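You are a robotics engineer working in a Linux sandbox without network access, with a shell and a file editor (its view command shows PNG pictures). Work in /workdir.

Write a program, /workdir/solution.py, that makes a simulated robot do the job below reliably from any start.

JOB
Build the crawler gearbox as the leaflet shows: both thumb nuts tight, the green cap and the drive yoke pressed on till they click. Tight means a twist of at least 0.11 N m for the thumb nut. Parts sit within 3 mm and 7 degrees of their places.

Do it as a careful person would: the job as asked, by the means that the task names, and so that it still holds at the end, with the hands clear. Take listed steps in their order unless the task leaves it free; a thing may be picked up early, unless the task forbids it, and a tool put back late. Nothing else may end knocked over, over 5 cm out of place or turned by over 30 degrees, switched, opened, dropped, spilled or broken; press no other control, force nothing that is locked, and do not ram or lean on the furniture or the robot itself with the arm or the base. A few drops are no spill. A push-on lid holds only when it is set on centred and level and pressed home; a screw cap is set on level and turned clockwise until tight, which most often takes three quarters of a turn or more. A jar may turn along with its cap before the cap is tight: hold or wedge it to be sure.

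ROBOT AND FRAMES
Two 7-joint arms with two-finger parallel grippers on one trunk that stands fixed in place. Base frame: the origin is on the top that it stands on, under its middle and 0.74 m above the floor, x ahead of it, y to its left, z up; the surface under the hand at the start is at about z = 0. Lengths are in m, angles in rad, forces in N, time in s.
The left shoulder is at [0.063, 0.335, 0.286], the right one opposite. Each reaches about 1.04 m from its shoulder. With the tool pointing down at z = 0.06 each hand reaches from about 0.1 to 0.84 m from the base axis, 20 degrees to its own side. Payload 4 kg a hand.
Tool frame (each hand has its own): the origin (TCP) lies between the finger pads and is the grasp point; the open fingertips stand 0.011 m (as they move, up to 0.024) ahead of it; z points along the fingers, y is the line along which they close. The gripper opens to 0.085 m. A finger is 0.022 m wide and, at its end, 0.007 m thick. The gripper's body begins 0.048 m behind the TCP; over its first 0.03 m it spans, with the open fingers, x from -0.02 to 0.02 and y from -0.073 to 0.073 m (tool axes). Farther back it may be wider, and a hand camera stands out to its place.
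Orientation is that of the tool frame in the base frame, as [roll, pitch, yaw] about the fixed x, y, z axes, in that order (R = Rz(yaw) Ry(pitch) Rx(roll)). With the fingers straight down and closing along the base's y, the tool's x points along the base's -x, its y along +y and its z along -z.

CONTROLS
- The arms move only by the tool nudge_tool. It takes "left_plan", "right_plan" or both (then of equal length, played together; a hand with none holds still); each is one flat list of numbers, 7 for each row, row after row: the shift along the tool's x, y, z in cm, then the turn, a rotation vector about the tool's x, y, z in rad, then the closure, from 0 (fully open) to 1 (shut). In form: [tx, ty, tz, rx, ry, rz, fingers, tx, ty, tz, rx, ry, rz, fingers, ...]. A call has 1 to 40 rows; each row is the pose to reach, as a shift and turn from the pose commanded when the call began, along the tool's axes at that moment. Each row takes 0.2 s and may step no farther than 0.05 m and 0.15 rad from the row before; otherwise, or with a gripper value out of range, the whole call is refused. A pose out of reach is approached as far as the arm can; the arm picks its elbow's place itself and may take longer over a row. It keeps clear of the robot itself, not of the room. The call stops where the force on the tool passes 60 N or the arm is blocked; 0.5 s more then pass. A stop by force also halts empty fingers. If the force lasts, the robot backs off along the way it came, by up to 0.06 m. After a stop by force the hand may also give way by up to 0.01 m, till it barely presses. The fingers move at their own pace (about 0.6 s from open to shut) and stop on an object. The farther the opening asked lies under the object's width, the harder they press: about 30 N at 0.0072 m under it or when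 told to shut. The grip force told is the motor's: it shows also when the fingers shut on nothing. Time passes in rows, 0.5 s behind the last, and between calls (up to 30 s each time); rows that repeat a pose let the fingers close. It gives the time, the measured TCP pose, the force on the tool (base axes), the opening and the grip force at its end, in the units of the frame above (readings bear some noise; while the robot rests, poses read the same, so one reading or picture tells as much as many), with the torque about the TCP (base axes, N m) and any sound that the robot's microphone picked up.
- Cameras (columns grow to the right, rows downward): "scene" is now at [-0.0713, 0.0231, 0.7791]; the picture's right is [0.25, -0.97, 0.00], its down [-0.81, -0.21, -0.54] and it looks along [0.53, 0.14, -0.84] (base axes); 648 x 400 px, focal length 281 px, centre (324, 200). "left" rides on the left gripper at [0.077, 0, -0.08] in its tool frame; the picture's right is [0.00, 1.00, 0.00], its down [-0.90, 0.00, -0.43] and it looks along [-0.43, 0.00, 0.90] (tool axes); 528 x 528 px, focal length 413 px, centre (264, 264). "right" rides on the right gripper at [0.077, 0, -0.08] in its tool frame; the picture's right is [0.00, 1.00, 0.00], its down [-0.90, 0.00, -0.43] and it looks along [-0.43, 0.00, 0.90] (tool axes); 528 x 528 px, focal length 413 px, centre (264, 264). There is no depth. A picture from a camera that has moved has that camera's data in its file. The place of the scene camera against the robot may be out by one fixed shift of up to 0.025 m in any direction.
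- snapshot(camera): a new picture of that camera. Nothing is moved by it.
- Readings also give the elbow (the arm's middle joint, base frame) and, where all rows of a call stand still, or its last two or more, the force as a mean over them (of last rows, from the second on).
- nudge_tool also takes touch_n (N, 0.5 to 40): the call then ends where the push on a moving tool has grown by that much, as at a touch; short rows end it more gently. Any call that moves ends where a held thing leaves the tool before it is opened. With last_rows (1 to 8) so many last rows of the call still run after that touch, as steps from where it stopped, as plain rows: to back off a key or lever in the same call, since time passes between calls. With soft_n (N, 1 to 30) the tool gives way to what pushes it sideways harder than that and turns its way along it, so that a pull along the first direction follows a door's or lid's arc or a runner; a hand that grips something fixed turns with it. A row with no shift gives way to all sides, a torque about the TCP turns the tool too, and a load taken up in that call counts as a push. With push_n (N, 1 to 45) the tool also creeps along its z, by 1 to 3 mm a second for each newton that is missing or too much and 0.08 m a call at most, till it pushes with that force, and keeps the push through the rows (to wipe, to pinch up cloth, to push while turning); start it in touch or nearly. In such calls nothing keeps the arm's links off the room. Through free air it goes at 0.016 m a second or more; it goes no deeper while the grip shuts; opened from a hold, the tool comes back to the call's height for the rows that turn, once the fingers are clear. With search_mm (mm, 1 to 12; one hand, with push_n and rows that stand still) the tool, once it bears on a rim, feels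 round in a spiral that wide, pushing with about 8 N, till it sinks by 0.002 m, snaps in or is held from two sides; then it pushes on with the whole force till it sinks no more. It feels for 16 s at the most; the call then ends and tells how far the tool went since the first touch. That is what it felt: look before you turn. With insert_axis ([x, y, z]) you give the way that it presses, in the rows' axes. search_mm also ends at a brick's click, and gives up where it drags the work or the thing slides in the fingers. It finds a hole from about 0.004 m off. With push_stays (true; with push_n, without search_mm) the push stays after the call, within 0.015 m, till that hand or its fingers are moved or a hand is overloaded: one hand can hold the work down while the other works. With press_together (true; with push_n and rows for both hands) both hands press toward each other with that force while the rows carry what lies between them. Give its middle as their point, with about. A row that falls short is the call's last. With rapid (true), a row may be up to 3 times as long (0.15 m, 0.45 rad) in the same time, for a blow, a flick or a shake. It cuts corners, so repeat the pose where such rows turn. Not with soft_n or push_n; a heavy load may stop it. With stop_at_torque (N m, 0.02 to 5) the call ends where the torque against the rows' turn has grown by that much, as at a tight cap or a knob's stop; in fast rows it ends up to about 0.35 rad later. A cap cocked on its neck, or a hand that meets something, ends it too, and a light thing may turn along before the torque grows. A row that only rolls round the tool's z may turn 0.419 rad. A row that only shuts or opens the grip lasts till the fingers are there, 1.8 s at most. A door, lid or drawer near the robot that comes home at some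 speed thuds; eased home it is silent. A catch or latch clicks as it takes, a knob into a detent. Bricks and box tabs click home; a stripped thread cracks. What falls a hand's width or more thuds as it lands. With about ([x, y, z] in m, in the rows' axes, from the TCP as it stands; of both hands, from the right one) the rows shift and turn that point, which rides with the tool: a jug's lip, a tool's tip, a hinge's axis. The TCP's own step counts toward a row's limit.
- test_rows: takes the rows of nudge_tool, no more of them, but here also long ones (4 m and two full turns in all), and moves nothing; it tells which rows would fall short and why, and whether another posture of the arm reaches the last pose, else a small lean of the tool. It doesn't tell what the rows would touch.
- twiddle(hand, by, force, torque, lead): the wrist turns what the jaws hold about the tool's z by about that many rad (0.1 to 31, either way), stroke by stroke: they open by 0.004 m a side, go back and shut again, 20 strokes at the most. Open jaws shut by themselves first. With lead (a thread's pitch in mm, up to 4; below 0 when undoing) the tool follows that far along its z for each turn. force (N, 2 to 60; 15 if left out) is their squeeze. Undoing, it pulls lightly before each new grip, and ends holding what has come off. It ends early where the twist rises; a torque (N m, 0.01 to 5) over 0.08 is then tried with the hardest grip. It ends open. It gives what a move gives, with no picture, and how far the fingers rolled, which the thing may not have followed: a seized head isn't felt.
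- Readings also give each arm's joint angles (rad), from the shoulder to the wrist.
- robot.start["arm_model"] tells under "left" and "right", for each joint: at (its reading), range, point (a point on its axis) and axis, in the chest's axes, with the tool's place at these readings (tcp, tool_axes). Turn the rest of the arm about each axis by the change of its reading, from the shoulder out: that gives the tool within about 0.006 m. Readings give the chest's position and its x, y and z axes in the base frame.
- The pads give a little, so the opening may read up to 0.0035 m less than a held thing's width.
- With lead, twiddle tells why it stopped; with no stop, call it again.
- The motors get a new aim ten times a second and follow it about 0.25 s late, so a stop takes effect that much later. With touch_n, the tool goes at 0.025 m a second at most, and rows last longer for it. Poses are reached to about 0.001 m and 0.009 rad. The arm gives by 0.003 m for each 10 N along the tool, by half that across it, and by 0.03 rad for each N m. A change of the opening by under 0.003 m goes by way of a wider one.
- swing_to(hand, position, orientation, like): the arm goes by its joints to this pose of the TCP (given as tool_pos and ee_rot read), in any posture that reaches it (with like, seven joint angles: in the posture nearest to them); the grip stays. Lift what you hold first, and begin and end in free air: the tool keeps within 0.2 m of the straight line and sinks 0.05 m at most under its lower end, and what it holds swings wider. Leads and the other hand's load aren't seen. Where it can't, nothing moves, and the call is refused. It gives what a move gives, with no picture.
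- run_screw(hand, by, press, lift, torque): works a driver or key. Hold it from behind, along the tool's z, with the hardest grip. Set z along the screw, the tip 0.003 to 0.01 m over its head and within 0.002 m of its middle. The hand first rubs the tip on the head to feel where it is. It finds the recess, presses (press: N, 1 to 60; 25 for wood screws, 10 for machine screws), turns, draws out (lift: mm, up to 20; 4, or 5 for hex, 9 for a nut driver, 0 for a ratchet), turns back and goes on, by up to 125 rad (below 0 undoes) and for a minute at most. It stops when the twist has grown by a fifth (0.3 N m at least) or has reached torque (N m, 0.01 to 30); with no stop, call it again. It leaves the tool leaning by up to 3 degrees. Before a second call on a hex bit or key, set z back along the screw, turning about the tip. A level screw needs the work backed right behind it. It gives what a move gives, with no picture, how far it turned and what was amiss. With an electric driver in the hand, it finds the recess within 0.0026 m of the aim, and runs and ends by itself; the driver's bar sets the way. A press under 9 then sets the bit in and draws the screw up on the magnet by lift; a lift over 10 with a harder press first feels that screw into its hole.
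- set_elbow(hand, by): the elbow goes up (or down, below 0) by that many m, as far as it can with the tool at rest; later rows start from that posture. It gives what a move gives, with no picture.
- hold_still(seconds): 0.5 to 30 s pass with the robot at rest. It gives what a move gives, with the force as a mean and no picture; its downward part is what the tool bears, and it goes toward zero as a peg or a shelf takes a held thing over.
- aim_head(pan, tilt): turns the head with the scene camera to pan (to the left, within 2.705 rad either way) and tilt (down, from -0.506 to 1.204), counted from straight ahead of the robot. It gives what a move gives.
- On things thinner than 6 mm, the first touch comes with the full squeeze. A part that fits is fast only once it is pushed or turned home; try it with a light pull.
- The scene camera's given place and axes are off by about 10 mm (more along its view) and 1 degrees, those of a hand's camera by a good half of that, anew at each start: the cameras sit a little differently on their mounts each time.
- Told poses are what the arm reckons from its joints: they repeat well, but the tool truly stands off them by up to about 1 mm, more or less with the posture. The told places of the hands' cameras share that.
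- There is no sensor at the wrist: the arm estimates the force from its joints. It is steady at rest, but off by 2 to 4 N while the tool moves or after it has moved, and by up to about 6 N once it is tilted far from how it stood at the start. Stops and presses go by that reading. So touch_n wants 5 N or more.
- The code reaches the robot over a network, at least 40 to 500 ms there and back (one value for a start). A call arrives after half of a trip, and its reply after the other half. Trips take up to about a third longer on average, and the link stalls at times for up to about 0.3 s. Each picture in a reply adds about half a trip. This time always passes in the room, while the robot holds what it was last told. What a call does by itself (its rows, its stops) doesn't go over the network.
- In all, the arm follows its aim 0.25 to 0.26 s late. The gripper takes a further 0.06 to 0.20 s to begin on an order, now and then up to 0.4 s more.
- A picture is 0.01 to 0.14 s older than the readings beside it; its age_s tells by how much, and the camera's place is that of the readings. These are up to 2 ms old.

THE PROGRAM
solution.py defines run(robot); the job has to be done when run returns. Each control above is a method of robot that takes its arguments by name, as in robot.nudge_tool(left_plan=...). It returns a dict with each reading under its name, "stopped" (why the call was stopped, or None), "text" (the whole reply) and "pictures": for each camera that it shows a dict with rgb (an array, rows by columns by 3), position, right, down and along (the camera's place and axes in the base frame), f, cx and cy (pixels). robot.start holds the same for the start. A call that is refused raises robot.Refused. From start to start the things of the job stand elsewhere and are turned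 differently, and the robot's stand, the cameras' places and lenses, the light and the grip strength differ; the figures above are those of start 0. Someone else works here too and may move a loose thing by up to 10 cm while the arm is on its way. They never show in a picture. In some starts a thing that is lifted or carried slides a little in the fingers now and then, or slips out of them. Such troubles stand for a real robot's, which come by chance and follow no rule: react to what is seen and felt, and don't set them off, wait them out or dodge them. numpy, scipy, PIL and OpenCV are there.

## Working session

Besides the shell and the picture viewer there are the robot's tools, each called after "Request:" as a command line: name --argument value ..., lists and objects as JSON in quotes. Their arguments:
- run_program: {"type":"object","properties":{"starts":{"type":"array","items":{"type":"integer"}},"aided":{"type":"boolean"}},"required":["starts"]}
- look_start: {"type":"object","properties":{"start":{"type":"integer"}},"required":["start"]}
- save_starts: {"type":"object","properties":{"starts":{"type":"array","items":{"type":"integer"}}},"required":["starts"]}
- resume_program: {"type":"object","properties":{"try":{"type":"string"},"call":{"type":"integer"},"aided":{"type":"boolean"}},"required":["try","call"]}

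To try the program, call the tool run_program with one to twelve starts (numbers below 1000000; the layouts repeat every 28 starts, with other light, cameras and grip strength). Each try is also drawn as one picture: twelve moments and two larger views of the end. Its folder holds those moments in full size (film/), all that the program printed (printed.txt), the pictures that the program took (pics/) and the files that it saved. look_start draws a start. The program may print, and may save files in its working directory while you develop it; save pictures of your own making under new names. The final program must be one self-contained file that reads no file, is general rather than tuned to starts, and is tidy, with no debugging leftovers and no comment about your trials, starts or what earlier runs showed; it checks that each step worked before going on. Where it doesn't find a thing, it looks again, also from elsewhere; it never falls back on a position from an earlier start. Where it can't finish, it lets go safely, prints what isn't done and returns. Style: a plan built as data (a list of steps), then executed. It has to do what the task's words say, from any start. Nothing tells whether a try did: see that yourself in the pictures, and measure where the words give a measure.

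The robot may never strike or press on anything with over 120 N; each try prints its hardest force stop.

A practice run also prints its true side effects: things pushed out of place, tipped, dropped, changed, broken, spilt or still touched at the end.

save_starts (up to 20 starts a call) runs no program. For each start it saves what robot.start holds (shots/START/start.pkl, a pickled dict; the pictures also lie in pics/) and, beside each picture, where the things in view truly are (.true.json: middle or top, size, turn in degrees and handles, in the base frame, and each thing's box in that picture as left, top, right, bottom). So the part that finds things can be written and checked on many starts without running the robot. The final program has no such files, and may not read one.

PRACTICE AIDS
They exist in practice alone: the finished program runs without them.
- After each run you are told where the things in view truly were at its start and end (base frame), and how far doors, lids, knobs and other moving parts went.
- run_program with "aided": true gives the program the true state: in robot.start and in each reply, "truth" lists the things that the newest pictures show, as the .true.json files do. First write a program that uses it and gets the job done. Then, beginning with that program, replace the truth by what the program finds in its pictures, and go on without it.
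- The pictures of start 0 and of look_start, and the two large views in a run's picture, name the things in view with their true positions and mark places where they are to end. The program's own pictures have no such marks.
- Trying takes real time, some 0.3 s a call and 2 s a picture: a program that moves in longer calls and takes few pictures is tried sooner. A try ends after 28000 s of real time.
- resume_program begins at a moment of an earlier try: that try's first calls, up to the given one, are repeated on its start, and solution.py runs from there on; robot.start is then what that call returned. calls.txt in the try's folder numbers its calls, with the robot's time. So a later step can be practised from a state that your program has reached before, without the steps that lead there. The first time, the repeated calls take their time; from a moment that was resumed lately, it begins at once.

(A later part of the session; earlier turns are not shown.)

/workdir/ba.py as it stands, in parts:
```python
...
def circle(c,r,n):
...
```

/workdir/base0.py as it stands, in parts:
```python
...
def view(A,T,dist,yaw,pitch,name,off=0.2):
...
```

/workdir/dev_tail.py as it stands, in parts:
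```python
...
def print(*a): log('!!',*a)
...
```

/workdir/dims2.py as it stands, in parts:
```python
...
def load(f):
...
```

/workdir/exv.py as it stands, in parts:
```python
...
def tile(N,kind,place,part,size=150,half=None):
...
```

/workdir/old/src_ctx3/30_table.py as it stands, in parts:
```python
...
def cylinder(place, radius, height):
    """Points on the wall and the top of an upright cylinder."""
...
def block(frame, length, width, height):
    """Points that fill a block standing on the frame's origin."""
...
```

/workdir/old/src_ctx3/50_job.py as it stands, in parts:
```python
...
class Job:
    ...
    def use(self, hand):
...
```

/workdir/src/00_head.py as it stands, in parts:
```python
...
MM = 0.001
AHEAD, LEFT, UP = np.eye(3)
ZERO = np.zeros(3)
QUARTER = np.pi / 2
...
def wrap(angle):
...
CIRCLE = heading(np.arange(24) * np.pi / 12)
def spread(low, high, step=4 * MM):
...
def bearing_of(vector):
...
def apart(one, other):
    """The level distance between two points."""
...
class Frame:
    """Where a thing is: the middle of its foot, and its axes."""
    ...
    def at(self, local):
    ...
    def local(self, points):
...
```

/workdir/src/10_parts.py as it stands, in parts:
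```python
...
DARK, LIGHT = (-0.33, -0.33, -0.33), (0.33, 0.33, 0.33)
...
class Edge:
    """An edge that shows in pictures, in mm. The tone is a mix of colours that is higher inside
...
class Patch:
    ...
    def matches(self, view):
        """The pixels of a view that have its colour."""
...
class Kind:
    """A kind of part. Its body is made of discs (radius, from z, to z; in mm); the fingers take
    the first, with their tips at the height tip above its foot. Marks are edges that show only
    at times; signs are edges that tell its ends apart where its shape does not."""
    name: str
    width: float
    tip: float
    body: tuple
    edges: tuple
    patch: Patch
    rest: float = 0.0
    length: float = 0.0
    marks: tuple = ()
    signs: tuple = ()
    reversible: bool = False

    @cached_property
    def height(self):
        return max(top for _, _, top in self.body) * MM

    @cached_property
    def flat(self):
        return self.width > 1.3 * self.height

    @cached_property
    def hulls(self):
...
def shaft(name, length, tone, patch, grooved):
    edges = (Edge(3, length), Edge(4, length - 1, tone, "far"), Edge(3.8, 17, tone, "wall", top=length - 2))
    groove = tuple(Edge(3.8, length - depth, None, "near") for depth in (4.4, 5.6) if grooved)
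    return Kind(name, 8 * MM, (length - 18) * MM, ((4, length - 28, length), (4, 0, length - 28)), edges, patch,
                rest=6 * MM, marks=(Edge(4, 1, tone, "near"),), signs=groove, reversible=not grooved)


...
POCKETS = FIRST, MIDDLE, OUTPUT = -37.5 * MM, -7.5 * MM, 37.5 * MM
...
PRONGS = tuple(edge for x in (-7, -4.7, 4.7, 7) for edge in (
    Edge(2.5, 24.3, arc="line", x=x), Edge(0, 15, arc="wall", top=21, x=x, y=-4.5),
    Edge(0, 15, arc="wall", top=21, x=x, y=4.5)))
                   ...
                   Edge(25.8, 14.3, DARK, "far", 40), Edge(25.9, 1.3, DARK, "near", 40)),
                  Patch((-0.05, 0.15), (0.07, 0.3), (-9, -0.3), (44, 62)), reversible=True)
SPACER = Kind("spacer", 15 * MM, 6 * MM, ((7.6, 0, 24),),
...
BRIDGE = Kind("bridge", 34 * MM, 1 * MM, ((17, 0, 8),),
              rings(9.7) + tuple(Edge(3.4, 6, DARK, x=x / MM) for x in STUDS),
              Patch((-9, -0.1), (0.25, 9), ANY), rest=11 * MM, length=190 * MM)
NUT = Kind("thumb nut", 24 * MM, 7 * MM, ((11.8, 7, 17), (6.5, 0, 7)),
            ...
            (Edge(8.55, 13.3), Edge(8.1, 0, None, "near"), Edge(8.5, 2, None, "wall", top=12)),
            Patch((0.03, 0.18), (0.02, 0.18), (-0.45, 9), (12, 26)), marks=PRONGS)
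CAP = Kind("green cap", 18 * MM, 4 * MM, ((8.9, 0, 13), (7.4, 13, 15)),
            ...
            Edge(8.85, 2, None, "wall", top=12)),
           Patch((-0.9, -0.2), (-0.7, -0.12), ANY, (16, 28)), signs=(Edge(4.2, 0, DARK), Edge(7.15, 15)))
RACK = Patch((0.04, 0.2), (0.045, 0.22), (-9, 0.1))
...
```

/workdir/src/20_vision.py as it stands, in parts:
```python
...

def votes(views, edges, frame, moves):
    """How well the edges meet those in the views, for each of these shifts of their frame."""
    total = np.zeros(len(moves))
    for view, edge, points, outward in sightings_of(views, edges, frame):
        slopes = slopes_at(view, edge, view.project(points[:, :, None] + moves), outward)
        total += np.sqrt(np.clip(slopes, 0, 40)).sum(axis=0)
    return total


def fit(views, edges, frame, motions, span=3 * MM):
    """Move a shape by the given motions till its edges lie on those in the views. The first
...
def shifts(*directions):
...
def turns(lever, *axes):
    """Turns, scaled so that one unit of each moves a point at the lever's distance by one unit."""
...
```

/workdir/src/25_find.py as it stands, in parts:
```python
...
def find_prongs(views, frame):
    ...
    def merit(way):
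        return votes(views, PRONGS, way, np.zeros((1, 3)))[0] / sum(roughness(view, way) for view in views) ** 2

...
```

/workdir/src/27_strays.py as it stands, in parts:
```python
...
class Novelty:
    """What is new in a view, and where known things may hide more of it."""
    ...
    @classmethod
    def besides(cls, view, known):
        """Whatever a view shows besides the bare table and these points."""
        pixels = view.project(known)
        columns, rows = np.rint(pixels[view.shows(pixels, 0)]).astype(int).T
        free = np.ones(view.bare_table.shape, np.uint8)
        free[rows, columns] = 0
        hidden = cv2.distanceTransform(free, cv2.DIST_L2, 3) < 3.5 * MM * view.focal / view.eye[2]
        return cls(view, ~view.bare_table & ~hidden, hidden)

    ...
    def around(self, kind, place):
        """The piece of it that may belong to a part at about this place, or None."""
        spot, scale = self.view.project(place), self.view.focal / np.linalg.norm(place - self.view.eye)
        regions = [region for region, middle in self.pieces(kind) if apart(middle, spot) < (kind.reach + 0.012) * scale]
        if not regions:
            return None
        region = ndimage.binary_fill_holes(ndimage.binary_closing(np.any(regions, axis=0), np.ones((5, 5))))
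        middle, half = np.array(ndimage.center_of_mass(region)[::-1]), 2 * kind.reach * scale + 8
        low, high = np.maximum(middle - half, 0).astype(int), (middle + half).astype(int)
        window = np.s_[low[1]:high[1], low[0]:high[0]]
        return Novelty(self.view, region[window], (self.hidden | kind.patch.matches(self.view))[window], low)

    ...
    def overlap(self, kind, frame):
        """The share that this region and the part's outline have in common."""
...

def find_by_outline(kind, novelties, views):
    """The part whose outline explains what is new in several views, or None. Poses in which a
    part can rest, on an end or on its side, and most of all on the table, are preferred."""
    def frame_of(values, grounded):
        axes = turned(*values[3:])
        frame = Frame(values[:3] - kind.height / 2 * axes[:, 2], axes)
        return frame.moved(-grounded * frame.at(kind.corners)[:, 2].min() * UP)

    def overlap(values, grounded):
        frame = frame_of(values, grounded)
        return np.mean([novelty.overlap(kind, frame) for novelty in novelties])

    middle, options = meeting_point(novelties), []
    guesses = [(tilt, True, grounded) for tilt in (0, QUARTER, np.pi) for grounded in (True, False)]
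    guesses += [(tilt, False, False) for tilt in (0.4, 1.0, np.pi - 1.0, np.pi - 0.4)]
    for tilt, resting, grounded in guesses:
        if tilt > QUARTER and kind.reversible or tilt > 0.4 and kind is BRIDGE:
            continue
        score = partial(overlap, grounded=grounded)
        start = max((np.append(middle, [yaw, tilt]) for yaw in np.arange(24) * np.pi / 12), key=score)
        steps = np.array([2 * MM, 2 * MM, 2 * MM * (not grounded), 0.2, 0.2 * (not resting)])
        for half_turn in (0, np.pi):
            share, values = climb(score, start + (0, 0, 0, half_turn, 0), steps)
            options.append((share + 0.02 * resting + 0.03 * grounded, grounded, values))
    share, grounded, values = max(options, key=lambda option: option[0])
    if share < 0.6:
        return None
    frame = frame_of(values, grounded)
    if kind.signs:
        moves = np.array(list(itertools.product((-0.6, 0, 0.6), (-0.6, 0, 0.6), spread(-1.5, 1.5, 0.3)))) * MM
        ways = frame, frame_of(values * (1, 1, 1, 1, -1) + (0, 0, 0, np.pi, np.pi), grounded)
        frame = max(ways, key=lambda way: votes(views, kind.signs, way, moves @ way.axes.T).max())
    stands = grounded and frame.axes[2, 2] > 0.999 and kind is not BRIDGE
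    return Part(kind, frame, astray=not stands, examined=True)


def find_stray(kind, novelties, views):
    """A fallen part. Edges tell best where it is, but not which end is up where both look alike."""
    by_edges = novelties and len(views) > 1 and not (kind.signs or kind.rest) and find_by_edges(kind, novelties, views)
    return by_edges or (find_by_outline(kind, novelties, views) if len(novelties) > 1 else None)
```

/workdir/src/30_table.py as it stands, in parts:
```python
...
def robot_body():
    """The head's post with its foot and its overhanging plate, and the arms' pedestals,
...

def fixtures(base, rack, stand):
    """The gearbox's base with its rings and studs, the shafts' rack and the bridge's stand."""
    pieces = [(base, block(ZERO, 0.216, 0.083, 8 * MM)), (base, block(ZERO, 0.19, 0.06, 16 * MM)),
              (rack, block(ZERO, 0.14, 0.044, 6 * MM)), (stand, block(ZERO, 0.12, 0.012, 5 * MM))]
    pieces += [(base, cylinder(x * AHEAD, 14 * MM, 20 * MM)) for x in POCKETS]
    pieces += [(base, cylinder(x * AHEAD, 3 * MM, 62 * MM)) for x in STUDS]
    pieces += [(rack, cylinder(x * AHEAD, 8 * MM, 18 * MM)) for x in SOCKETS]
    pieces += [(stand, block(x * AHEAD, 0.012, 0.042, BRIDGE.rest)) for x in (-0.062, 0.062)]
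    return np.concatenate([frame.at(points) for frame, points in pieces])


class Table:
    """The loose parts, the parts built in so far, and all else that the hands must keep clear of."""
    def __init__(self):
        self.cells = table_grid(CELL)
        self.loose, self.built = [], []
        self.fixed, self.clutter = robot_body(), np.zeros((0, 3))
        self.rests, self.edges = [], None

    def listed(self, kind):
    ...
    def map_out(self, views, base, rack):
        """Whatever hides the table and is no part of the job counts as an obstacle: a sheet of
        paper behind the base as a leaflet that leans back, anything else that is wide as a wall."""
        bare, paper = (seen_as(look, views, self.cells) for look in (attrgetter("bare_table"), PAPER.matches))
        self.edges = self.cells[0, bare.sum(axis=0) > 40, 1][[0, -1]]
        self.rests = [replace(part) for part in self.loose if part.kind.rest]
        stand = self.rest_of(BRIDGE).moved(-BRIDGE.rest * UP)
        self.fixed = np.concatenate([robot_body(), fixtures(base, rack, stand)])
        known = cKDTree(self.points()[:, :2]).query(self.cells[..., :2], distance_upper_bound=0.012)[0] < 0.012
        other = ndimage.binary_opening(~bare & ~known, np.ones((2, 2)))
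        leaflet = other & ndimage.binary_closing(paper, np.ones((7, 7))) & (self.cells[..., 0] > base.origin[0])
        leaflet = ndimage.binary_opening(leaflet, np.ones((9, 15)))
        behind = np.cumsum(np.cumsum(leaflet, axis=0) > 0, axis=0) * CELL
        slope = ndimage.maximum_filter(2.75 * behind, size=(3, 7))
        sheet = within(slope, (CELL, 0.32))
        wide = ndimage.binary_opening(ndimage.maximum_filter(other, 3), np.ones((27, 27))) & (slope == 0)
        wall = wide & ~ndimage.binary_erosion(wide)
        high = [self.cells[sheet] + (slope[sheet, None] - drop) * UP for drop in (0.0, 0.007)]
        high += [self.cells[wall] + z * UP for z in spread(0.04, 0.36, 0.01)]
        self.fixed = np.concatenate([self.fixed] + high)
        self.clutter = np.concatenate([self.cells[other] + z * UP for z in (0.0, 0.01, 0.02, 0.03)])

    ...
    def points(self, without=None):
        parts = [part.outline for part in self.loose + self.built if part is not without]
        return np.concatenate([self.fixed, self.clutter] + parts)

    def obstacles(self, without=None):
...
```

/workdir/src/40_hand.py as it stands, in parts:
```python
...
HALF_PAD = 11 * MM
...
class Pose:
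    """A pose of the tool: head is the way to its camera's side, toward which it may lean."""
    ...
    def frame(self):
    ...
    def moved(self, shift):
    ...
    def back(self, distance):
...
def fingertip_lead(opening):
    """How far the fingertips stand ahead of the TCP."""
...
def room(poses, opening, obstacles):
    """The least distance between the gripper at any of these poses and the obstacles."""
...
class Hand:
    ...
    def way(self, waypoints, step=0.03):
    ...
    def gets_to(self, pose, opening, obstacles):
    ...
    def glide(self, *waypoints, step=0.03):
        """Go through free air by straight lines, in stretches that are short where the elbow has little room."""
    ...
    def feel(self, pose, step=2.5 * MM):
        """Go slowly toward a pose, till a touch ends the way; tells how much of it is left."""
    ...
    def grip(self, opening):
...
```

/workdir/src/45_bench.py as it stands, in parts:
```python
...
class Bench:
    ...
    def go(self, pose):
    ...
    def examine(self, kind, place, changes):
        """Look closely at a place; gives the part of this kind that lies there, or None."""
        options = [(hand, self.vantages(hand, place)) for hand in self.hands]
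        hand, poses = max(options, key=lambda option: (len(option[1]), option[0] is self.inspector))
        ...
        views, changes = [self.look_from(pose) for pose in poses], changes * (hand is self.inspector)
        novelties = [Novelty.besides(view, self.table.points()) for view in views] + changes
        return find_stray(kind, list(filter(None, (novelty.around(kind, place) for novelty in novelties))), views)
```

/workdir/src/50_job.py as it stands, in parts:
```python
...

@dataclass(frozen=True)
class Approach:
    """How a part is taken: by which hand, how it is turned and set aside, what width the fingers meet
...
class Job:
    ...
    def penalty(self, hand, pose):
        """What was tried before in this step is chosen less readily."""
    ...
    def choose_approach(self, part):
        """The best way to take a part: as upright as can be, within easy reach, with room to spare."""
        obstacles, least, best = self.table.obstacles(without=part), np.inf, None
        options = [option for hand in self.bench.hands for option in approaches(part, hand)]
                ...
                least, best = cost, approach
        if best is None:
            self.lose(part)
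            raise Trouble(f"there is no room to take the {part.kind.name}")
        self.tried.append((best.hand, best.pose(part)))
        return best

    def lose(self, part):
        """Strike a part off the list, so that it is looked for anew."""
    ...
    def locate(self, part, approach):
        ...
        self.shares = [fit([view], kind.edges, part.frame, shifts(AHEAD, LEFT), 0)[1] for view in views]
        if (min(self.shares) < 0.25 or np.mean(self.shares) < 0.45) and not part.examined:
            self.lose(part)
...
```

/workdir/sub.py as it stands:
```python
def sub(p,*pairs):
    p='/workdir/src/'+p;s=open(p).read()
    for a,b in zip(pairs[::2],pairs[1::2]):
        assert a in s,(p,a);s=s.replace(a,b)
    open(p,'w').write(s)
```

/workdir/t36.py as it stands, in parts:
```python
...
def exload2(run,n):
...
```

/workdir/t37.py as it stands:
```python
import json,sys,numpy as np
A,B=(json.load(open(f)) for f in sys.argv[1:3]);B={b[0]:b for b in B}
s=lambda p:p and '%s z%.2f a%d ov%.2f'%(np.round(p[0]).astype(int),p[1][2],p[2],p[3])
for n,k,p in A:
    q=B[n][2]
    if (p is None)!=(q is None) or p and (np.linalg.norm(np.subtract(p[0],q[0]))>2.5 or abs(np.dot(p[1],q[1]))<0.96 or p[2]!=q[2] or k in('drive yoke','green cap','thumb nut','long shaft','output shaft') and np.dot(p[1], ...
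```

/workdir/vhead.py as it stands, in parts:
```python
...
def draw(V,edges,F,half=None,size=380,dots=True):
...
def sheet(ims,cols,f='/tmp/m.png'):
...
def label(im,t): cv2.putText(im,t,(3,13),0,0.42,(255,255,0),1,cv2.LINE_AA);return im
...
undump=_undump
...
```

```bash
cd /workdir; cat > /tmp/e3.py <<'EOF'
from sub import sub
sub('27_strays.py',
'''        region = ndimage.binary_fill_holes(ndimage.binary_closing(np.any(regions, axis=0), np.ones((5, 5))))
''','''        region = np.any(regions, axis=0).astype(np.uint8)
        region = cv2.fillConvexPoly(region, cv2.convexHull(cv2.findNonZero(region)), 1).view(bool)
''')
sub('10_parts.py','marks=PRONGS)','marks=PRONGS, signs=(Edge(4.2, 0, DARK),))')
EOF
cp src/27_strays.py /tmp/27.bak; python3 /tmp/e3.py;  python3 t36.py /tmp/b.json new; python3 t37.py /tmp/a.json /tmp/b.json
```

```text
162 86
024_31:100 bridge | [307 -17   9] z1.00 a1 ov0.85 | [306 -15   4] z1.00 a1 ov0.75
026_33:79 small gear | [ 318 -428   11] z0.00 a1 ov0.83 | [ 318 -428    8] z1.00 a0 ov0.74
026_34:106 bearing | [120 -13  11] z0.00 a1 ov0.80 | [121 -13   9] z0.00 a1 ov0.87
026_36:169 drive yoke | None | [198  50  12] z0.76 a1 ov0.68
026_36:191 drive yoke | None | [197  50  10] z0.76 a1 ov0.67
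026_36:217 drive yoke | None | [199  49   8] z0.00 a1 ov0.62
026_38:63 short shaft | [292 -91  36] z-0.42 a1 ov0.61 | [293 -91  41] z0.58 a1 ov0.61
```

```bash
cd /workdir; cat > t38.py <<'EOF'
import sys;sys.argv.append('new')
from t36 import *
from exv import tile
ims=[]
for a in sys.argv[1:-1]:
    r,n=a.split(':');d=exload2(r,int(n));k=d['kind']
    N=[x for x in (x.around(k,d['place']) for x in d['close']+d['changes']*d['same']) if x]
    p=find_stray(k,N,d['views'])
    print(a,k.name,len(d['views']),len(N),p and '%s t%.2f a%d ov%s sh%.2f'%(p.middle*1000,np.arccos(min(1,p.frame.axes[2,2])),p.astray,np.array([x.overlap(k,p.frame) for x in N]),fit(d['views'],k.edges,p.frame,shifts(AHEAD,LEFT),0)[1]))
    def full(x):
        R=np.zeros(x.view.rgb.shape[:2],bool);h,w=x.region.shape;R[x.corner[1]:x.corner[1]+h,x.corner[0]:x.corner[0]+w]=x.region;return Novelty(x.view,R,R*0)
    L=[full(x) for x in N][:5];ims+=[label(tile(x,k,d['place'],p),a[-7:] if not i else '') for i,x in enumerate(L)]+[np.zeros((150,150,3),np.uint8)]*(5-len(L))
sheet(ims,5)
EOF
python3 t38.py 026_start33:79 026_start36:169 026_start36:217 026_start36:242 024_start31:100
```

```text
026_start33:79 small gear 3 2 [ 317.74 -428.46    7.5 ] t0.00 a0 ov[0.85 0.64] sh0.30
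026_start36:169 drive yoke 3 4 [197.91  49.68  11.6 ] t0.70 a1 ov[0.8  0.61 0.67 0.65] sh0.28
026_start36:217 drive yoke 3 4 [198.76  49.42   8.5 ] t1.57 a1 ov[0.69 0.75 0.7  0.34] sh0.38
026_start36:242 drive yoke 3 4 [204.08  46.07   9.76] t0.68 a1 ov[0.8  0.62 0.76 0.62] sh0.39
024_start31:100 bridge 3 4 [305.99 -15.17   4.  ] t0.00 a1 ov[0.89 0.6  0.58 0.93] sh0.27
```

View /tmp/m.png

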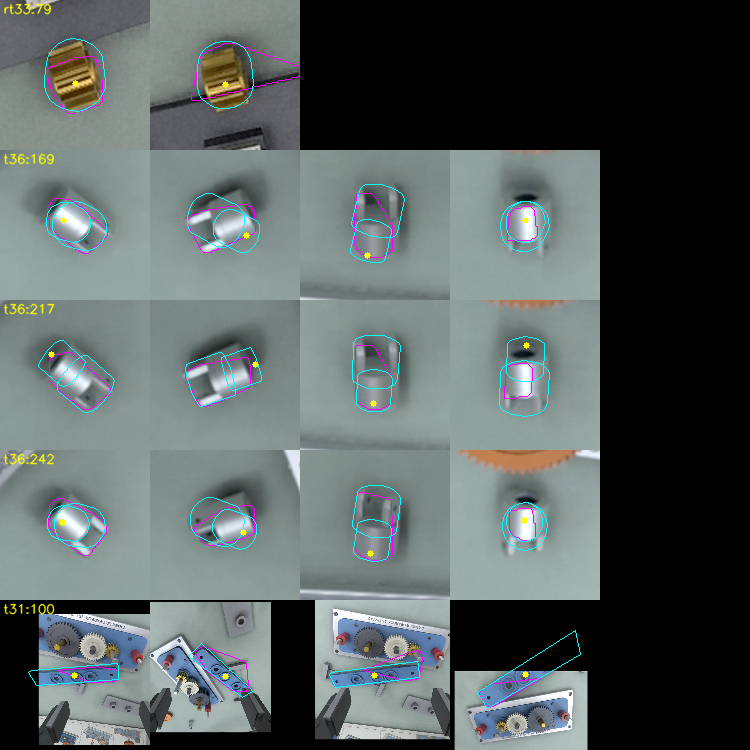

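```bash
cd /workdir; cp /tmp/27.bak src/27_strays.py; cat > /tmp/e4.py <<'EOF'
from sub import sub
sub('27_strays.py',
'''        middle, half = np.array(ndimage''','''        if kind.mirrors:
            region = cv2.fillConvexPoly(np.uint8(region), cv2.convexHull(cv2.findNonZero(np.uint8(region))), 1) > 0
        middle, half = np.array(ndimage''',
'''def find_by_outline(kind, novelties, views):
    """The part whose outline explains what is new in several views, or None. Poses in which a
    part can rest, on an end or on its side, and most of all on the table, are preferred."""''',
'''def find_by_outline(kind, novelties, views, props):
    """The part whose outline explains what is new in several views, or None. Poses in which a part
    rests on the table, on an end or on its side, are preferred; any other needs a prop nearby."""''',
'''    guesses = [(tilt, True, grounded) for tilt in (0, QUARTER, np.pi) for grounded in (True, False)]
    guesses += [(tilt, False, False) for tilt in (0.4, 1.0, np.pi - 1.0, np.pi - 0.4)]
''','''    guesses = [(tilt, True, True) for tilt in (0, QUARTER, np.pi)]
    if np.linalg.norm(props - middle, axis=1).min() < kind.reach + 5 * MM:
        guesses += [(tilt, True, False) for tilt in (0, QUARTER, np.pi)]
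        guesses += [(tilt, False, False) for tilt in (0.4, 1.0, np.pi - 1.0, np.pi - 0.4)]
''',
'''def find_stray(kind, novelties, views):''','''def find_stray(kind, novelties, views, props):''',
'''find_by_outline(kind, novelties, views) if''','''find_by_outline(kind, novelties, views, props) if''')
sub('10_parts.py','''    reversible: bool = False
''','''    reversible: bool = False
    mirrors: bool = False
    share: float = 0.62
''','signs=(Edge(4.2, 0, DARK),))','signs=(Edge(4.2, 0, DARK),), mirrors=True)')
EOF
python3 /tmp/e4.py; sed -i "s/find_stray(k,N,d\['views'\])/find_stray(k,N,d['views'],d['points'])/" t36.py t38.py t23.py; python3 t36.py /tmp/b.json new; python3 t37.py /tmp/a.json /tmp/b.json
cat > t39.py <<'EOF'
import sys;sys.argv.append('new')
from t36 import *
ims=[]
for a in sys.argv[1:-1]:
    r,n=a.split(':');d=exload2(r,int(n));k=d['kind'];V=d['views']
    N=[x for x in (x.around(k,d['place']) for x in d['close']+d['changes']*d['same']) if x]
    p=find_stray(k,N,V,d['points'])
    if not p: print(a,None);continue
    F=p.frame;G=Frame(F.at(k.height*UP),F.axes*(-1,1,-1))
    for W in (F,G):
        X,sh=fit(V,k.edges+k.signs,W,shifts(AHEAD,LEFT)+turns(k.reach,UP),4*MM)
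        print(a,'axis',X.axes[:,2],'shift',(X.origin-W.origin)*1000,'share %.2f'%sh,'signs %.0f'%votes(V,k.signs,X,np.zeros((1,3)))[0],'all %.0f'%votes(V,k.edges+k.signs,X,np.zeros((1,3)))[0])
        ims+=[draw(v,k.edges+k.signs,X,size=150) for v in V]
sheet(ims,6)
EOF
python3 t39.py 026_start36:169 026_start36:191 026_start36:217 026_start36:242; python3 - <<'EOF'
import json
for n,k,p in json.load(open('/tmp/b.json')):
    if p and k in('drive yoke','green cap','thumb nut','long shaft','output shaft'): print(n,k,[round(x) for x in p[0]],round(p[1][2],2),round(p[3],2))
EOF
```

```text
162 86
024_37:250 thumb nut | [168 184  11] z-1.00 a1 ov0.88 | [166 185   8] z-1.00 a1 ov0.83
026_36:169 drive yoke | None | [199  49   8] z0.00 a1 ov0.62
026_36:191 drive yoke | None | [196  50   8] z0.00 a1 ov0.61
026_36:217 drive yoke | None | [199  49   8] z0.00 a1 ov0.62
026_36:242 drive yoke | [204  46  10] z0.83 a1 ov0.61 | [203  46   8] z0.00 a1 ov0.64
026_start36:169 axis [1.   0.09 0.  ] shift [4.05 0.57 0.  ] share 0.40 signs 277 all 864
026_start36:169 axis [-1.   -0.09 -0.  ] shift [-2.78  0.4   0.  ] share 0.55 signs 241 all 987
026_start36:191 axis [-1.   -0.09  0.  ] shift [-0.47 -0.93  0.  ] share 0.54 signs 240 all 966
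026_start36:191 axis [ 0.99  0.11 -0.  ] shift [ 3.51 -0.53  0.  ] share 0.34 signs 180 all 743
026_start36:217 axis [1.   0.04 0.  ] shift [4.07 0.46 0.  ] share 0.38 signs 257 all 803
026_start36:217 axis [-1.   -0.08 -0.  ] shift [-3.04  0.77  0.  ] share 0.49 signs 252 all 960
026_start36:242 axis [-1. -0.  0.] shift [-0.67 -0.48  0.  ] share 0.51 signs 263 all 942
026_start36:242 axis [ 1.    0.05 -0.  ] shift [3.08 1.52 0.  ] share 0.34 signs 182 all 718
024_start35:161 thumb nut [79, 118, 8] 1.0 0.89
024_start35:167 thumb nut [78, 119, 8] 1.0 0.85
024_start35:193 drive yoke [280, -117, 8] 0.0 0.77
024_start37:250 thumb nut [166, 185, 8] -1.0 0.83
026_start31:54 long shaft [148, 17, 4] 0.0 0.87
026_start36:169 drive yoke [199, 49, 8] 0.0 0.62
026_start36:191 drive yoke [196, 50, 8] 0.0 0.61
026_start36:217 drive yoke [199, 49, 8] 0.0 0.62
026_start36:242 drive yoke [203, 46, 8] 0.0 0.64
026_start36:250 drive yoke [184, 33, 8] 0.0 0.79
```

View /tmp/m.png

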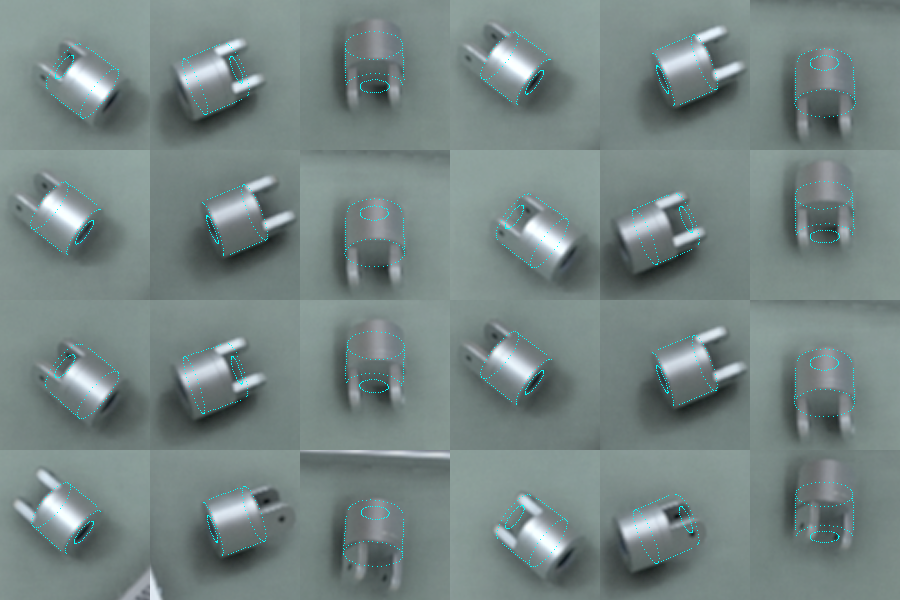

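```bash
cd /workdir; cat > /tmp/e5.py <<'EOF'
from sub import sub
sub('27_strays.py',
'''    if share < 0.6:
        return None
    frame = frame_of(values, grounded)
    if kind.signs:
        moves = np.array(list(itertools.product((-0.6, 0, 0.6), (-0.6, 0, 0.6), spread(-1.5, 1.5, 0.3)))) * MM
        ways = frame, frame_of(values * (1, 1, 1, 1, -1) + (0, 0, 0, np.pi, np.pi), grounded)
        frame = max(ways, key=lambda way: votes(views, kind.signs, way, moves @ way.axes.T).max())
''','''    if share < (0.52 if kind.mirrors else 0.6):
        return None
    frame = frame_of(values, grounded)
    frame = right_end_up(views, kind, frame, grounded) if kind.signs and views else frame
''',
'''def find_by_outline(''','''def right_end_up(views, kind, frame, grounded):
    """A part's frame fitted to its edges, turned end for end if they show it so."""
    edges, other = kind.edges + kind.signs, Frame(frame.at(kind.height * UP), frame.axes * (-1, 1, -1))
    motions = shifts(AHEAD, LEFT) + turns(kind.reach, UP) + ([] if grounded else shifts(UP))
    ways = [fit(views, edges, way, motions, 4 * MM)[0] for way in (frame, other)]
    return max(ways, key=lambda way: votes(views, edges, way))


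def find_by_outline(''',
'''    def besides(cls, view, known):
        """Whatever a view shows besides the bare table and these points."""
''','''    def besides(cls, view, known, blue_too=False):
        """Whatever a view shows besides the bare table, these points and, if asked, all that is blue."""
''',
'''        return cls(view, ~view.bare_table & ~hidden, hidden)''','''        return cls(view, ~(view.bare_table | hidden | blue_too & BRIDGE.patch.matches(view)), hidden)''')
sub('20_vision.py','def votes(views, edges, frame, moves):','def votes(views, edges, frame, moves=ZERO[None]):')
sub('25_find.py','votes(views, PRONGS, way, np.zeros((1, 3)))[0] / sum','votes(views, PRONGS, way) / sum')
sub('10_parts.py','signs=(Edge(4.2, 0, DARK), Edge(7.15, 15)))','signs=(Edge(4.2, 0, DARK),))',
'signs=groove, reversible=not grooved)','signs=groove, reversible=not grooved, share=0.5)',
'''(-9, -0.3), (44, 62)), reversible=True)''','''(-9, -0.3), (44, 62)), reversible=True, share=0.45)''',
'rest=11 * MM, length=190 * MM)','rest=11 * MM, length=190 * MM, share=0.45)',
'''    at times; signs are edges that tell its ends apart where its shape does not."""''',
'''    at times; signs are edges that tell its ends apart where its shape does not. A clear view
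    shows at least the given share of its edges. One that mirrors takes on the table's colour."""''')
sub('30_table.py',
'''def fixtures(base, rack, stand):
    """The gearbox's base with its rings and studs, the shafts' rack and the bridge's stand."""
    pieces = [(base, block(ZERO, 0.216, 0.083, 8 * MM)), (base, block(ZERO, 0.19, 0.06, 16 * MM)),
              (rack, block(ZERO, 0.14, 0.044, 6 * MM)), (stand, block(ZERO, 0.12, 0.012, 5 * MM))]
    pieces += [(base, cylinder(x * AHEAD, 14 * MM, 20 * MM)) for x in POCKETS]
''','''def blue_plate(base):
    pieces = [block(ZERO, 0.19, 0.06, 16 * MM)] + [cylinder(x * AHEAD, 14 * MM, 20 * MM) for x in POCKETS]
    return base.at(np.concatenate(pieces))


def fixtures(base, rack, stand):
    """The rim and the studs of the gearbox's base, the shafts' rack and the bridge's stand."""
    foot = block(ZERO, 0.216, 0.083, 8 * MM)
    pieces = [(base, foot[(np.abs(foot[:, :2]) > (0.097, 0.032)).any(axis=1)]),
              (rack, block(ZERO, 0.14, 0.044, 6 * MM)), (stand, block(ZERO, 0.12, 0.012, 5 * MM))]
''',
'''        self.fixed, self.clutter = robot_body(), np.zeros((0, 3))
''','''        self.fixed, self.plate, self.clutter = robot_body(), np.zeros((0, 3)), np.zeros((0, 3))
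''',
'''        self.fixed = np.concatenate([robot_body(), fixtures(base, rack, stand)])
''','''        self.fixed, self.plate = np.concatenate([robot_body(), fixtures(base, rack, stand)]), blue_plate(base)
''',
'''        return np.concatenate([self.fixed, self.clutter] + parts)
''','''        return np.concatenate([self.fixed, self.plate, self.clutter] + parts)

    def points_not_blue(self):
        parts = [part.outline for part in self.loose + self.built if part.kind is not BRIDGE]
        return np.concatenate([self.fixed, self.clutter] + parts)
''')
sub('45_bench.py',
'''        novelties = [Novelty.besides(view, self.table.points()) for view in views] + changes
        return find_stray(kind, list(filter(None, (novelty.around(kind, place) for novelty in novelties))), views)
''','''        known = self.table.points() if kind is BRIDGE else self.table.points_not_blue()
        novelties = [Novelty.besides(view, known, blue_too=kind is not BRIDGE) for view in views] + changes
        novelties = list(filter(None, (novelty.around(kind, place) for novelty in novelties)))
        return find_stray(kind, novelties, views, self.table.points())
''')
sub('50_job.py','np.mean(self.shares) < 0.45)','np.mean(self.shares) < kind.share)')
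EOF
python3 /tmp/e5.py; python3 t36.py /tmp/c.json new; python3 t37.py /tmp/b.json /tmp/c.json; python3 t39.py 026_start31:54 024_start35:193 026_start36:250; cat pk_state.py; grep -c . src/*.py | tail -3
```

```text
162 86
026_36:169 drive yoke | [199  49   8] z0.00 a1 ov0.62 | [196  50   9] z-0.00 a1 ov0.61
026_36:217 drive yoke | [199  49   8] z0.00 a1 ov0.62 | [196  50   9] z-0.00 a1 ov0.60
026_36:250 drive yoke | [184  33   8] z0.00 a1 ov0.79 | [184  35   9] z-0.00 a1 ov0.78
026_start31:54 axis [-0.06  1.    0.  ] shift [ 0.08 -0.    0.  ] share 0.52 signs 553 all 1156
026_start31:54 axis [ 0.06 -1.   -0.  ] shift [ 0.16 -0.71  0.  ] share 0.50 signs 268 all 1023
024_start35:193 axis [ 0.46 -0.89  0.  ] shift [0.03 0.07 0.  ] share 0.58 signs 210 all 1116
024_start35:193 axis [-0.48  0.88 -0.  ] shift [-1.49  3.06  0.  ] share 0.42 signs 197 all 775
026_start36:250 axis [ 0.05  1.   -0.  ] shift [-0.12 -0.03  0.  ] share 0.45 signs 180 all 964
026_start36:250 axis [-0.02 -1.    0.  ] shift [-0.11  2.56  0.  ] share 0.31 signs 89 all 769
import pickle as _pk
_KINDS={k.name:k for k in [s.kind for s in PLAN]}
def _pic(v): return dict(rgb=v.rgb,f=v.focal,cx=v.centre[0]+.5,cy=v.centre[1]+.5,position=v.told.origin,right=v.told.axes[:,0],down=v.told.axes[:,1],along=v.told.axes[:,2])
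def _dump(o,f):
    class P(_pk.Pickler):
        def persistent_id(s,o):
            if isinstance(o,Kind): return ('kind',o.name)
            if isinstance(o,View): return ('view',_pic(o),o.eye,o.axes)
            if type(o).__name__=='_Robot' or (isinstance(o,type) and o.__name__=='Refused'): return ('robot',isinstance(o,type))
            if isinstance(o,type) and globals().get(o.__name__) is o: return ('cls',o.__name__)
    with open(f,'wb') as h: P(h).dump(o)
def _undump(f,robot=None):
    class U(_pk.Unpickler):
        def persistent_load(s,p):
            if p[0]=='kind': return _KINDS[p[1]]
            if p[0]=='view': v=View(p[1],np.zeros(6));v.eye,v.axes=p[2:];return v
            if p[0]=='robot': return robot and (robot.Refused if p[1] else robot)
            return globals()[p[1]]
    return U(open(f,'rb')).load()
src/45_bench.py:131
src/50_job.py:405
src/90_run.py:8
```

```bash
cd /workdir; cat > /tmp/e6.py <<'EOF'
from sub import sub
sub('50_job.py',
'''@dataclass
class Grasp:''','''def ways_into_the_open(part, obstacles):
    """The straight ways, shortest first, by which a part could slide to where it has room all round."""
    ways = spread(0, 0.18, 5 * MM)[:, None, None] * CIRCLE
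    gaps = obstacles.query(part.middle + ways)[0]
    passable = np.logical_and.accumulate(gaps > min(gaps[0, 0], part.kind.width / 2, part.kind.height / 2) - 1.5 * MM)
    arrived = passable & (obstacles.query(part.middle * (1, 1, 0) + ways)[0] > part.kind.width / 2 + 25 * MM)
    arrived[:4] = False
    return ways[arrived & (np.cumsum(arrived, axis=0) == 1)]


def sweeps(part, hands, table):
    """The ways in which a hand's shut fingertips can come down behind a part and push it into the open."""
    others, everything = table.obstacles(without=part), table.obstacles()
    corners = part.frame.at(part.kind.corners)
    for way in ways_into_the_open(part, others):
        along = way / np.linalg.norm(way)
        behind = part.middle + (((corners - part.middle) @ along).min() - 15 * MM) * along
        for lean, quarters, hand in itertools.product((0.0, 0.3, 0.6), range(4), hands):
            tip = np.append(behind[:2], max(corners[:, 2].min(), 0) + 2.5 * MM + HALF_PAD * np.sin(lean))
            start = Pose(tip, bearing_of(way) + quarters * QUARTER, lean).back(fingertip_lead(0))
            poses = [start.back(0.1), start, start.moved(way), start.moved(way).back(0.1)]
            if (all(map(hand.joints, poses)) and room(hand.way(poses[:2], 0.012), 0, everything) > 0
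                    and room(hand.way(poses, 0.012), 0, others) > 0 and hand.gets_to(poses[0], 0, everything)):
                yield hand, poses


@dataclass
class Grasp:''',
'''        """The best way to take a part: as upright as can be, within easy reach, with room to spare."""''',
'''        """The best way to take a part: as upright as can be, within easy reach, with room to spare.
        Where there is none, the part is looked at closely, and after that pushed into the open."""''',
'''        if best is None:
            self.lose(part)
''','''        if best is None:
            if part.examined and (part.astray or not part.kind.rest) and part.kind is not BRIDGE:
                self.sweep(part)
            self.lose(part)
''',
'''    def lose(self, part):''','''    def sweep(self, part):
        untried = ((hand, poses) for hand, poses in sweeps(part, self.bench.hands, self.table)
                   if not self.penalty(hand, poses[1]))
        for hand, (above, start, end, _) in itertools.islice(untried, 1):
            self.tried.append((hand, start))
            self.bench.use(hand)
            hand.grip(0)
            self.bench.go(above)
            self.way_out = -above.frame.axes[:, 2]
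            hand.glide(start.back(0.03))
            if hand.feel(start) < 2 * MM:
                hand.feel(end, step=5 * MM)
                part.frame = part.frame.moved(hand.aim.position - start.position)

    def lose(self, part):''')
EOF
python3 /tmp/e6.py; cat >> vhead.py <<'EOF'
Table.plate=np.zeros((0,3))
EOF
cat > t40.py <<'EOF'
import sys;sys.argv.append('new')
from t36 import *
import time
for a in sys.argv[1:-1]:
    run,n=a.split(':');d=exload2(run,int(n));k=d['kind'];step=glob.glob(f'runs/{run}/v{int(n):03d}_*')[0][-6:-4]
    part=find_stray(k,[x for x in (x.around(k,d['place']) for x in d['close']+d['changes']*d['same']) if x],d['views'],d['points'])
    job,i,calls,_=undump(f'runs/{run}/state{step}.pkl');T=job.table;T.fixed=np.concatenate([T.fixed,job.bench.hand.base.at(block(ZERO,.216,.083,.008))]);job.tried=[];t=time.time()
    old=min(T.listed(part.kind),key=lambda p:apart(p.middle,job.bench.hand.base.origin));T.loose.remove(old);T.loose.append(part)
    B=job.bench.hand.base;print(a,k.name,'local',B.local(part.middle)*1000,'axis',part.frame.axes[:,2]@B.axes,'ways',(ways_into_the_open(part,T.obstacles(part))@B.axes*1000)[:6,:2].tolist().__repr__()[:0],np.round(ways_into_the_open(part,T.obstacles(part))@B.axes*1000)[:6,:2].tolist())
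    for hand,P in itertools.islice(sweeps(part,job.bench.hands,T),3): print('  ',hand.side,'h%.2f l%.2f'%(wrap(P[1].head-B.yaw),P[1].lean),B.local(P[1].position)*1000,(P[2].position-P[1].position)@B.axes*1000)
    job.sweep=lambda p:None
    try: ap=job.choose_approach(part);print('  grasp',ap.hand.side,ap.lean,ap.turn,ap.endwise)
    except Trouble as e: print('  ',e)
    print('%.1fs'%(time.time()-t))
EOF
python3 t40.py 026_start38:70 026_start31:122 026_start34:43
```

```text
026_start38:70 short shaft local [-21.64  58.03   4.  ] axis [0.78 0.62 0.  ] ways  [[155.0, -0.0], [-170.0, 0.0]]
   there is no room to take the short shaft
4.9s
026_start31:122 bearing local [-66.61 -20.97  27.54] axis [-0.03  1.    0.  ] ways  [[-16.0, -58.0], [0.0, -60.0], [16.0, -58.0], [35.0, -61.0], [-80.0, -0.0], [-57.0, -57.0]]
   there is no room to take the bearing
4.6s
026_start34:43 bearing local [ -29.47 -107.59   11.  ] axis [-1.    0.05  0.  ] ways  [[-28.0, 28.0], [-35.0, 20.0], [-43.0, 12.0], [-50.0, 0.0], [-53.0, -14.0], [39.0, -39.0]]
  grasp right 0.0 0.0 True
2.6s
```

```bash
cd /workdir; cat >> t40.py <<'EOF'
    P=B.local(T.points(part));im=np.full((500,700,3),255,np.uint8);px=lambda p:np.stack([350+p[:,0]*2000,250-p[:,1]*2000],1).astype(int)
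    P=P[np.argsort(P[:,2])];P=P[P[:,2]<.1]
    for u,z in zip(px(P),P[:,2]): cv2.circle(im,tuple(u.tolist()),2,(int(min(255,z*4000)),int(200-min(200,z*4000)),0),-1)
    for u in px(B.local(part.outline)): cv2.circle(im,tuple(u.tolist()),1,(255,0,255),-1)
    ims=globals().get('ims',[])+[np.vstack([im[:,:528],d['views'][0].rgb[:400]])]
sheet(ims,3)
EOF
python3 t40.py 026_start38:70 026_start31:122 >/dev/null
```

```text
(no output)
```

View /tmp/m.png

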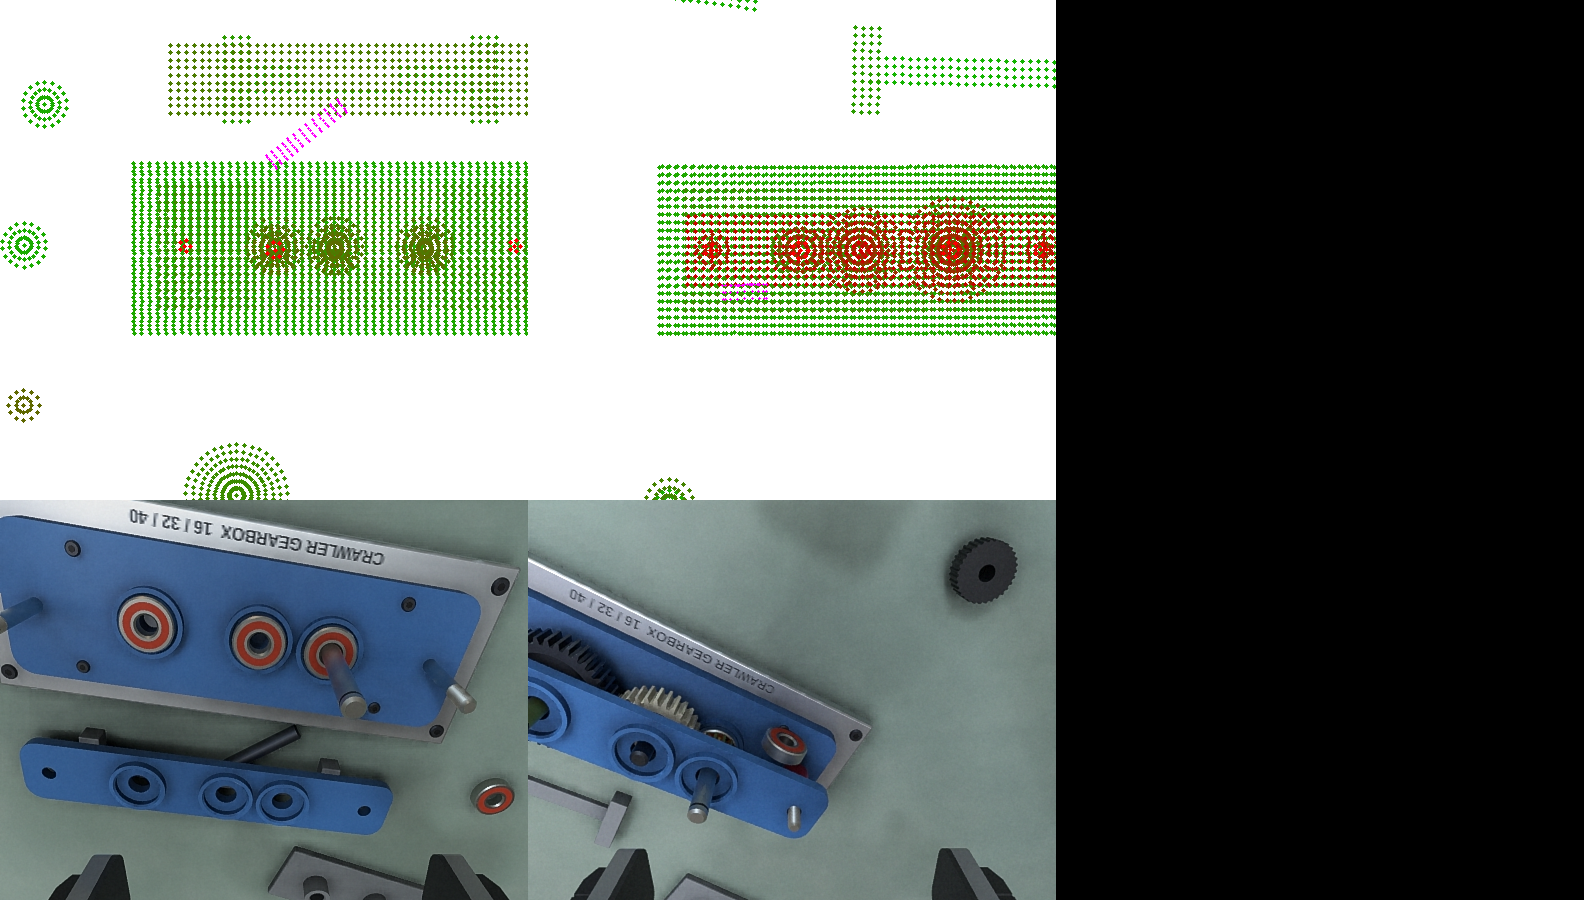

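```bash
cd /workdir; cat > /tmp/e7.py <<'EOF'
from sub import sub
sub('50_job.py',
'''        for lean, quarters, hand in itertools.product((0.0, 0.3, 0.6), range(4), hands):
            tip = np.append(behind[:2], max(corners[:, 2].min(), 0) + 2.5 * MM + HALF_PAD * np.sin(lean))
''','''        for aside, lean, quarters, hand in itertools.product((0, 5, -5, 9, -9), (0.0, 0.3, 0.6), range(4), hands):
            tip = behind * (1, 1, 0) + aside * MM * np.cross(UP, along)
            tip[2] = max(corners[:, 2].min(), 0) + 2.5 * MM + HALF_PAD * np.sin(lean)
''')
EOF
python3 /tmp/e7.py; python3 t40.py 026_start38:70 026_start31:122 026_start34:43
```

```text
026_start38:70 short shaft local [-21.64  58.03   4.  ] axis [0.78 0.62 0.  ] ways  [[155.0, -0.0], [-170.0, 0.0]]
   left h-0.00 l0.00 [-56.72  53.07  26.5 ] [155.    -0.17   0.  ]
   right h-0.00 l0.00 [-56.72  53.07  26.5 ] [155.    -0.17   0.  ]
   left h3.14 l0.00 [-56.72  53.07  26.5 ] [155.    -0.17   0.  ]
   there is no room to take the short shaft
5.0s
026_start31:122 bearing local [-66.61 -20.97  27.54] axis [-0.03  1.    0.  ] ways  [[-16.0, -58.0], [0.0, -60.0], [16.0, -58.0], [35.0, -61.0], [-80.0, -0.0], [-57.0, -57.0]]
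   right h-1.83 l0.30 [-45.12 -43.38  45.21] [-82.11  21.96   0.  ]
   there is no room to take the bearing
9.1s
026_start34:43 bearing local [ -29.47 -107.59   11.  ] axis [-1.    0.05  0.  ] ways  [[-28.0, 28.0], [-35.0, 20.0], [-43.0, 12.0], [-50.0, 0.0], [-53.0, -14.0], [39.0, -39.0]]
   left h2.36 l0.30 [ -10.46 -113.87   28.68] [-28.28  28.29   0.  ]
   right h2.36 l0.30 [ -10.46 -113.87   28.68] [-28.28  28.29   0.  ]
   left h0.79 l0.30 [  -0.43 -113.87   28.68] [-28.28  28.29   0.  ]
  grasp right 0.0 0.0 True
2.3s
```

```bash
cd /workdir; cat > /tmp/e8.py <<'EOF'
from sub import sub
sub('50_job.py',
'min(gaps[0, 0], part.kind.width / 2, part.kind.height / 2)','min(gaps[0, 0], part.kind.width / 2)',
'(0.0, 0.3, 0.6), range(4)','(0.0, 0.3, -0.3, 0.6), range(4)',
'HALF_PAD * np.sin(lean)','HALF_PAD * abs(np.sin(lean))')
EOF
python3 /tmp/e8.py; python3 t40.py 026_start38:70 026_start31:122; cat sm.py; cat lg.sh
```

```text
026_start38:70 short shaft local [-21.64  58.03   4.  ] axis [0.78 0.62 0.  ] ways  [[155.0, -0.0], [-170.0, 0.0]]
   left h-0.00 l0.00 [-56.72  53.07  26.5 ] [155.    -0.17   0.  ]
   right h-0.00 l0.00 [-56.72  53.07  26.5 ] [155.    -0.17   0.  ]
   left h3.14 l0.00 [-56.72  53.07  26.5 ] [155.    -0.17   0.  ]
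   there is no room to take the short shaft
4.7s
026_start31:122 bearing local [-66.61 -20.97  27.54] axis [-0.03  1.    0.  ] ways  [[-16.0, -58.0], [0.0, -60.0], [16.0, -58.0], [35.0, -61.0], [-80.0, -0.0], [-57.0, -57.0]]
   there is no room to take the bearing
7.2s
import sys,re
# compact summary: troubles, drops, seeks, odd checks
for r in sys.argv[1:]:
    out=[];step='-';said=None
    for l in open(f'runs/{r}/log.txt').read().split('\n'):
        t=None;l=re.sub(r' +',' ',l).replace('[ ','[').replace(' ]',']');w=l.split()
        z=lambda s:re.sub(r'\.\d*','',s)
        if l.startswith('STEP'): step=w[1]
        elif l.startswith('survey') and '{}' not in l: t=l[:120]
        elif l.startswith(' approach') and ('lean 0.00' not in l or 'turn 0.00' not in l or 'slack 6' in l or 'aside' in l): t='A'+l[l.index(']')+1:].replace(' head ',' h').replace(' lean ',' l').replace(' turn ',' t').replace(' slack ',' s').replace(' call ',' #').replace('left','L').replace('right','R')
        elif l.startswith(' located') and min(map(float,w[-2:]))<.45: t='loc %s %s/%s'%(w[1],w[-2],w[-1])
        elif l.startswith(' watch') and abs(float(w[3]))>.6: t='slide %s %s'%(w[1],w[3])
        elif l.startswith(' ELBOW') and abs(int(w[2]))>125: t='E'+w[1][0]+w[2]
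        elif 'leant' in l: t='LEANT'+w[0]
        elif 'search_mm' in l: t='S'
        elif 'heard' in l and 'snap' not in l: t='<'+l.split('heard')[1][2:8]+'>'
        elif l.startswith(' LOST'): t='LOST'+z(l[l.index('from')+4:l.index(' to ')])
        elif l.startswith(' DROP'): t=z(l[1:])
        elif l.startswith(' seek'): t='seek '+w[-1]
        elif l.startswith(' examined'): t='ex '+w[1]+(z(l[l.index('['):l.index(']')+1])+'-' if 'None' in l else ' '+z(l[l.rindex('['):l.rindex(']')+1])+l[l.rindex(']')+1:].replace(' tilt ',' t').replace(' yaw ',' y').replace(' astray ',' a'))
        elif l.startswith(' set_down'): t='put'+z(l[9:l.index(']')+1])+l[l.index(']')+1:].replace(' head ',' h').replace(' lean ',' l')
        elif l.startswith(' check') and (abs(float(w[3]))>1.5 or float(w[5])<.45 or float(w[8])<.3): t='chk %s %s/%s/%s'%(w[1],w[3],w[5],w[8])
        elif l.startswith('!!'): t='!'+l.split(': ',1)[-1].replace('the ','')[:60]
        elif l.startswith('END') or l.startswith('FAILED') or 'Error' in l: t=l[:90]
        if t:
            if said!=step: out.append('\n  %s:'%step);said=step
            out.append(t+';')
    print('==',r,' '.join(out)[:int(__import__('os').environ.get('W',2500))])
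#!/bin/bash
grep -v "^  File\|^    [a-z~^_(]" /workdir/runs/$1/log.txt | cut -c1-${2:-260}
```

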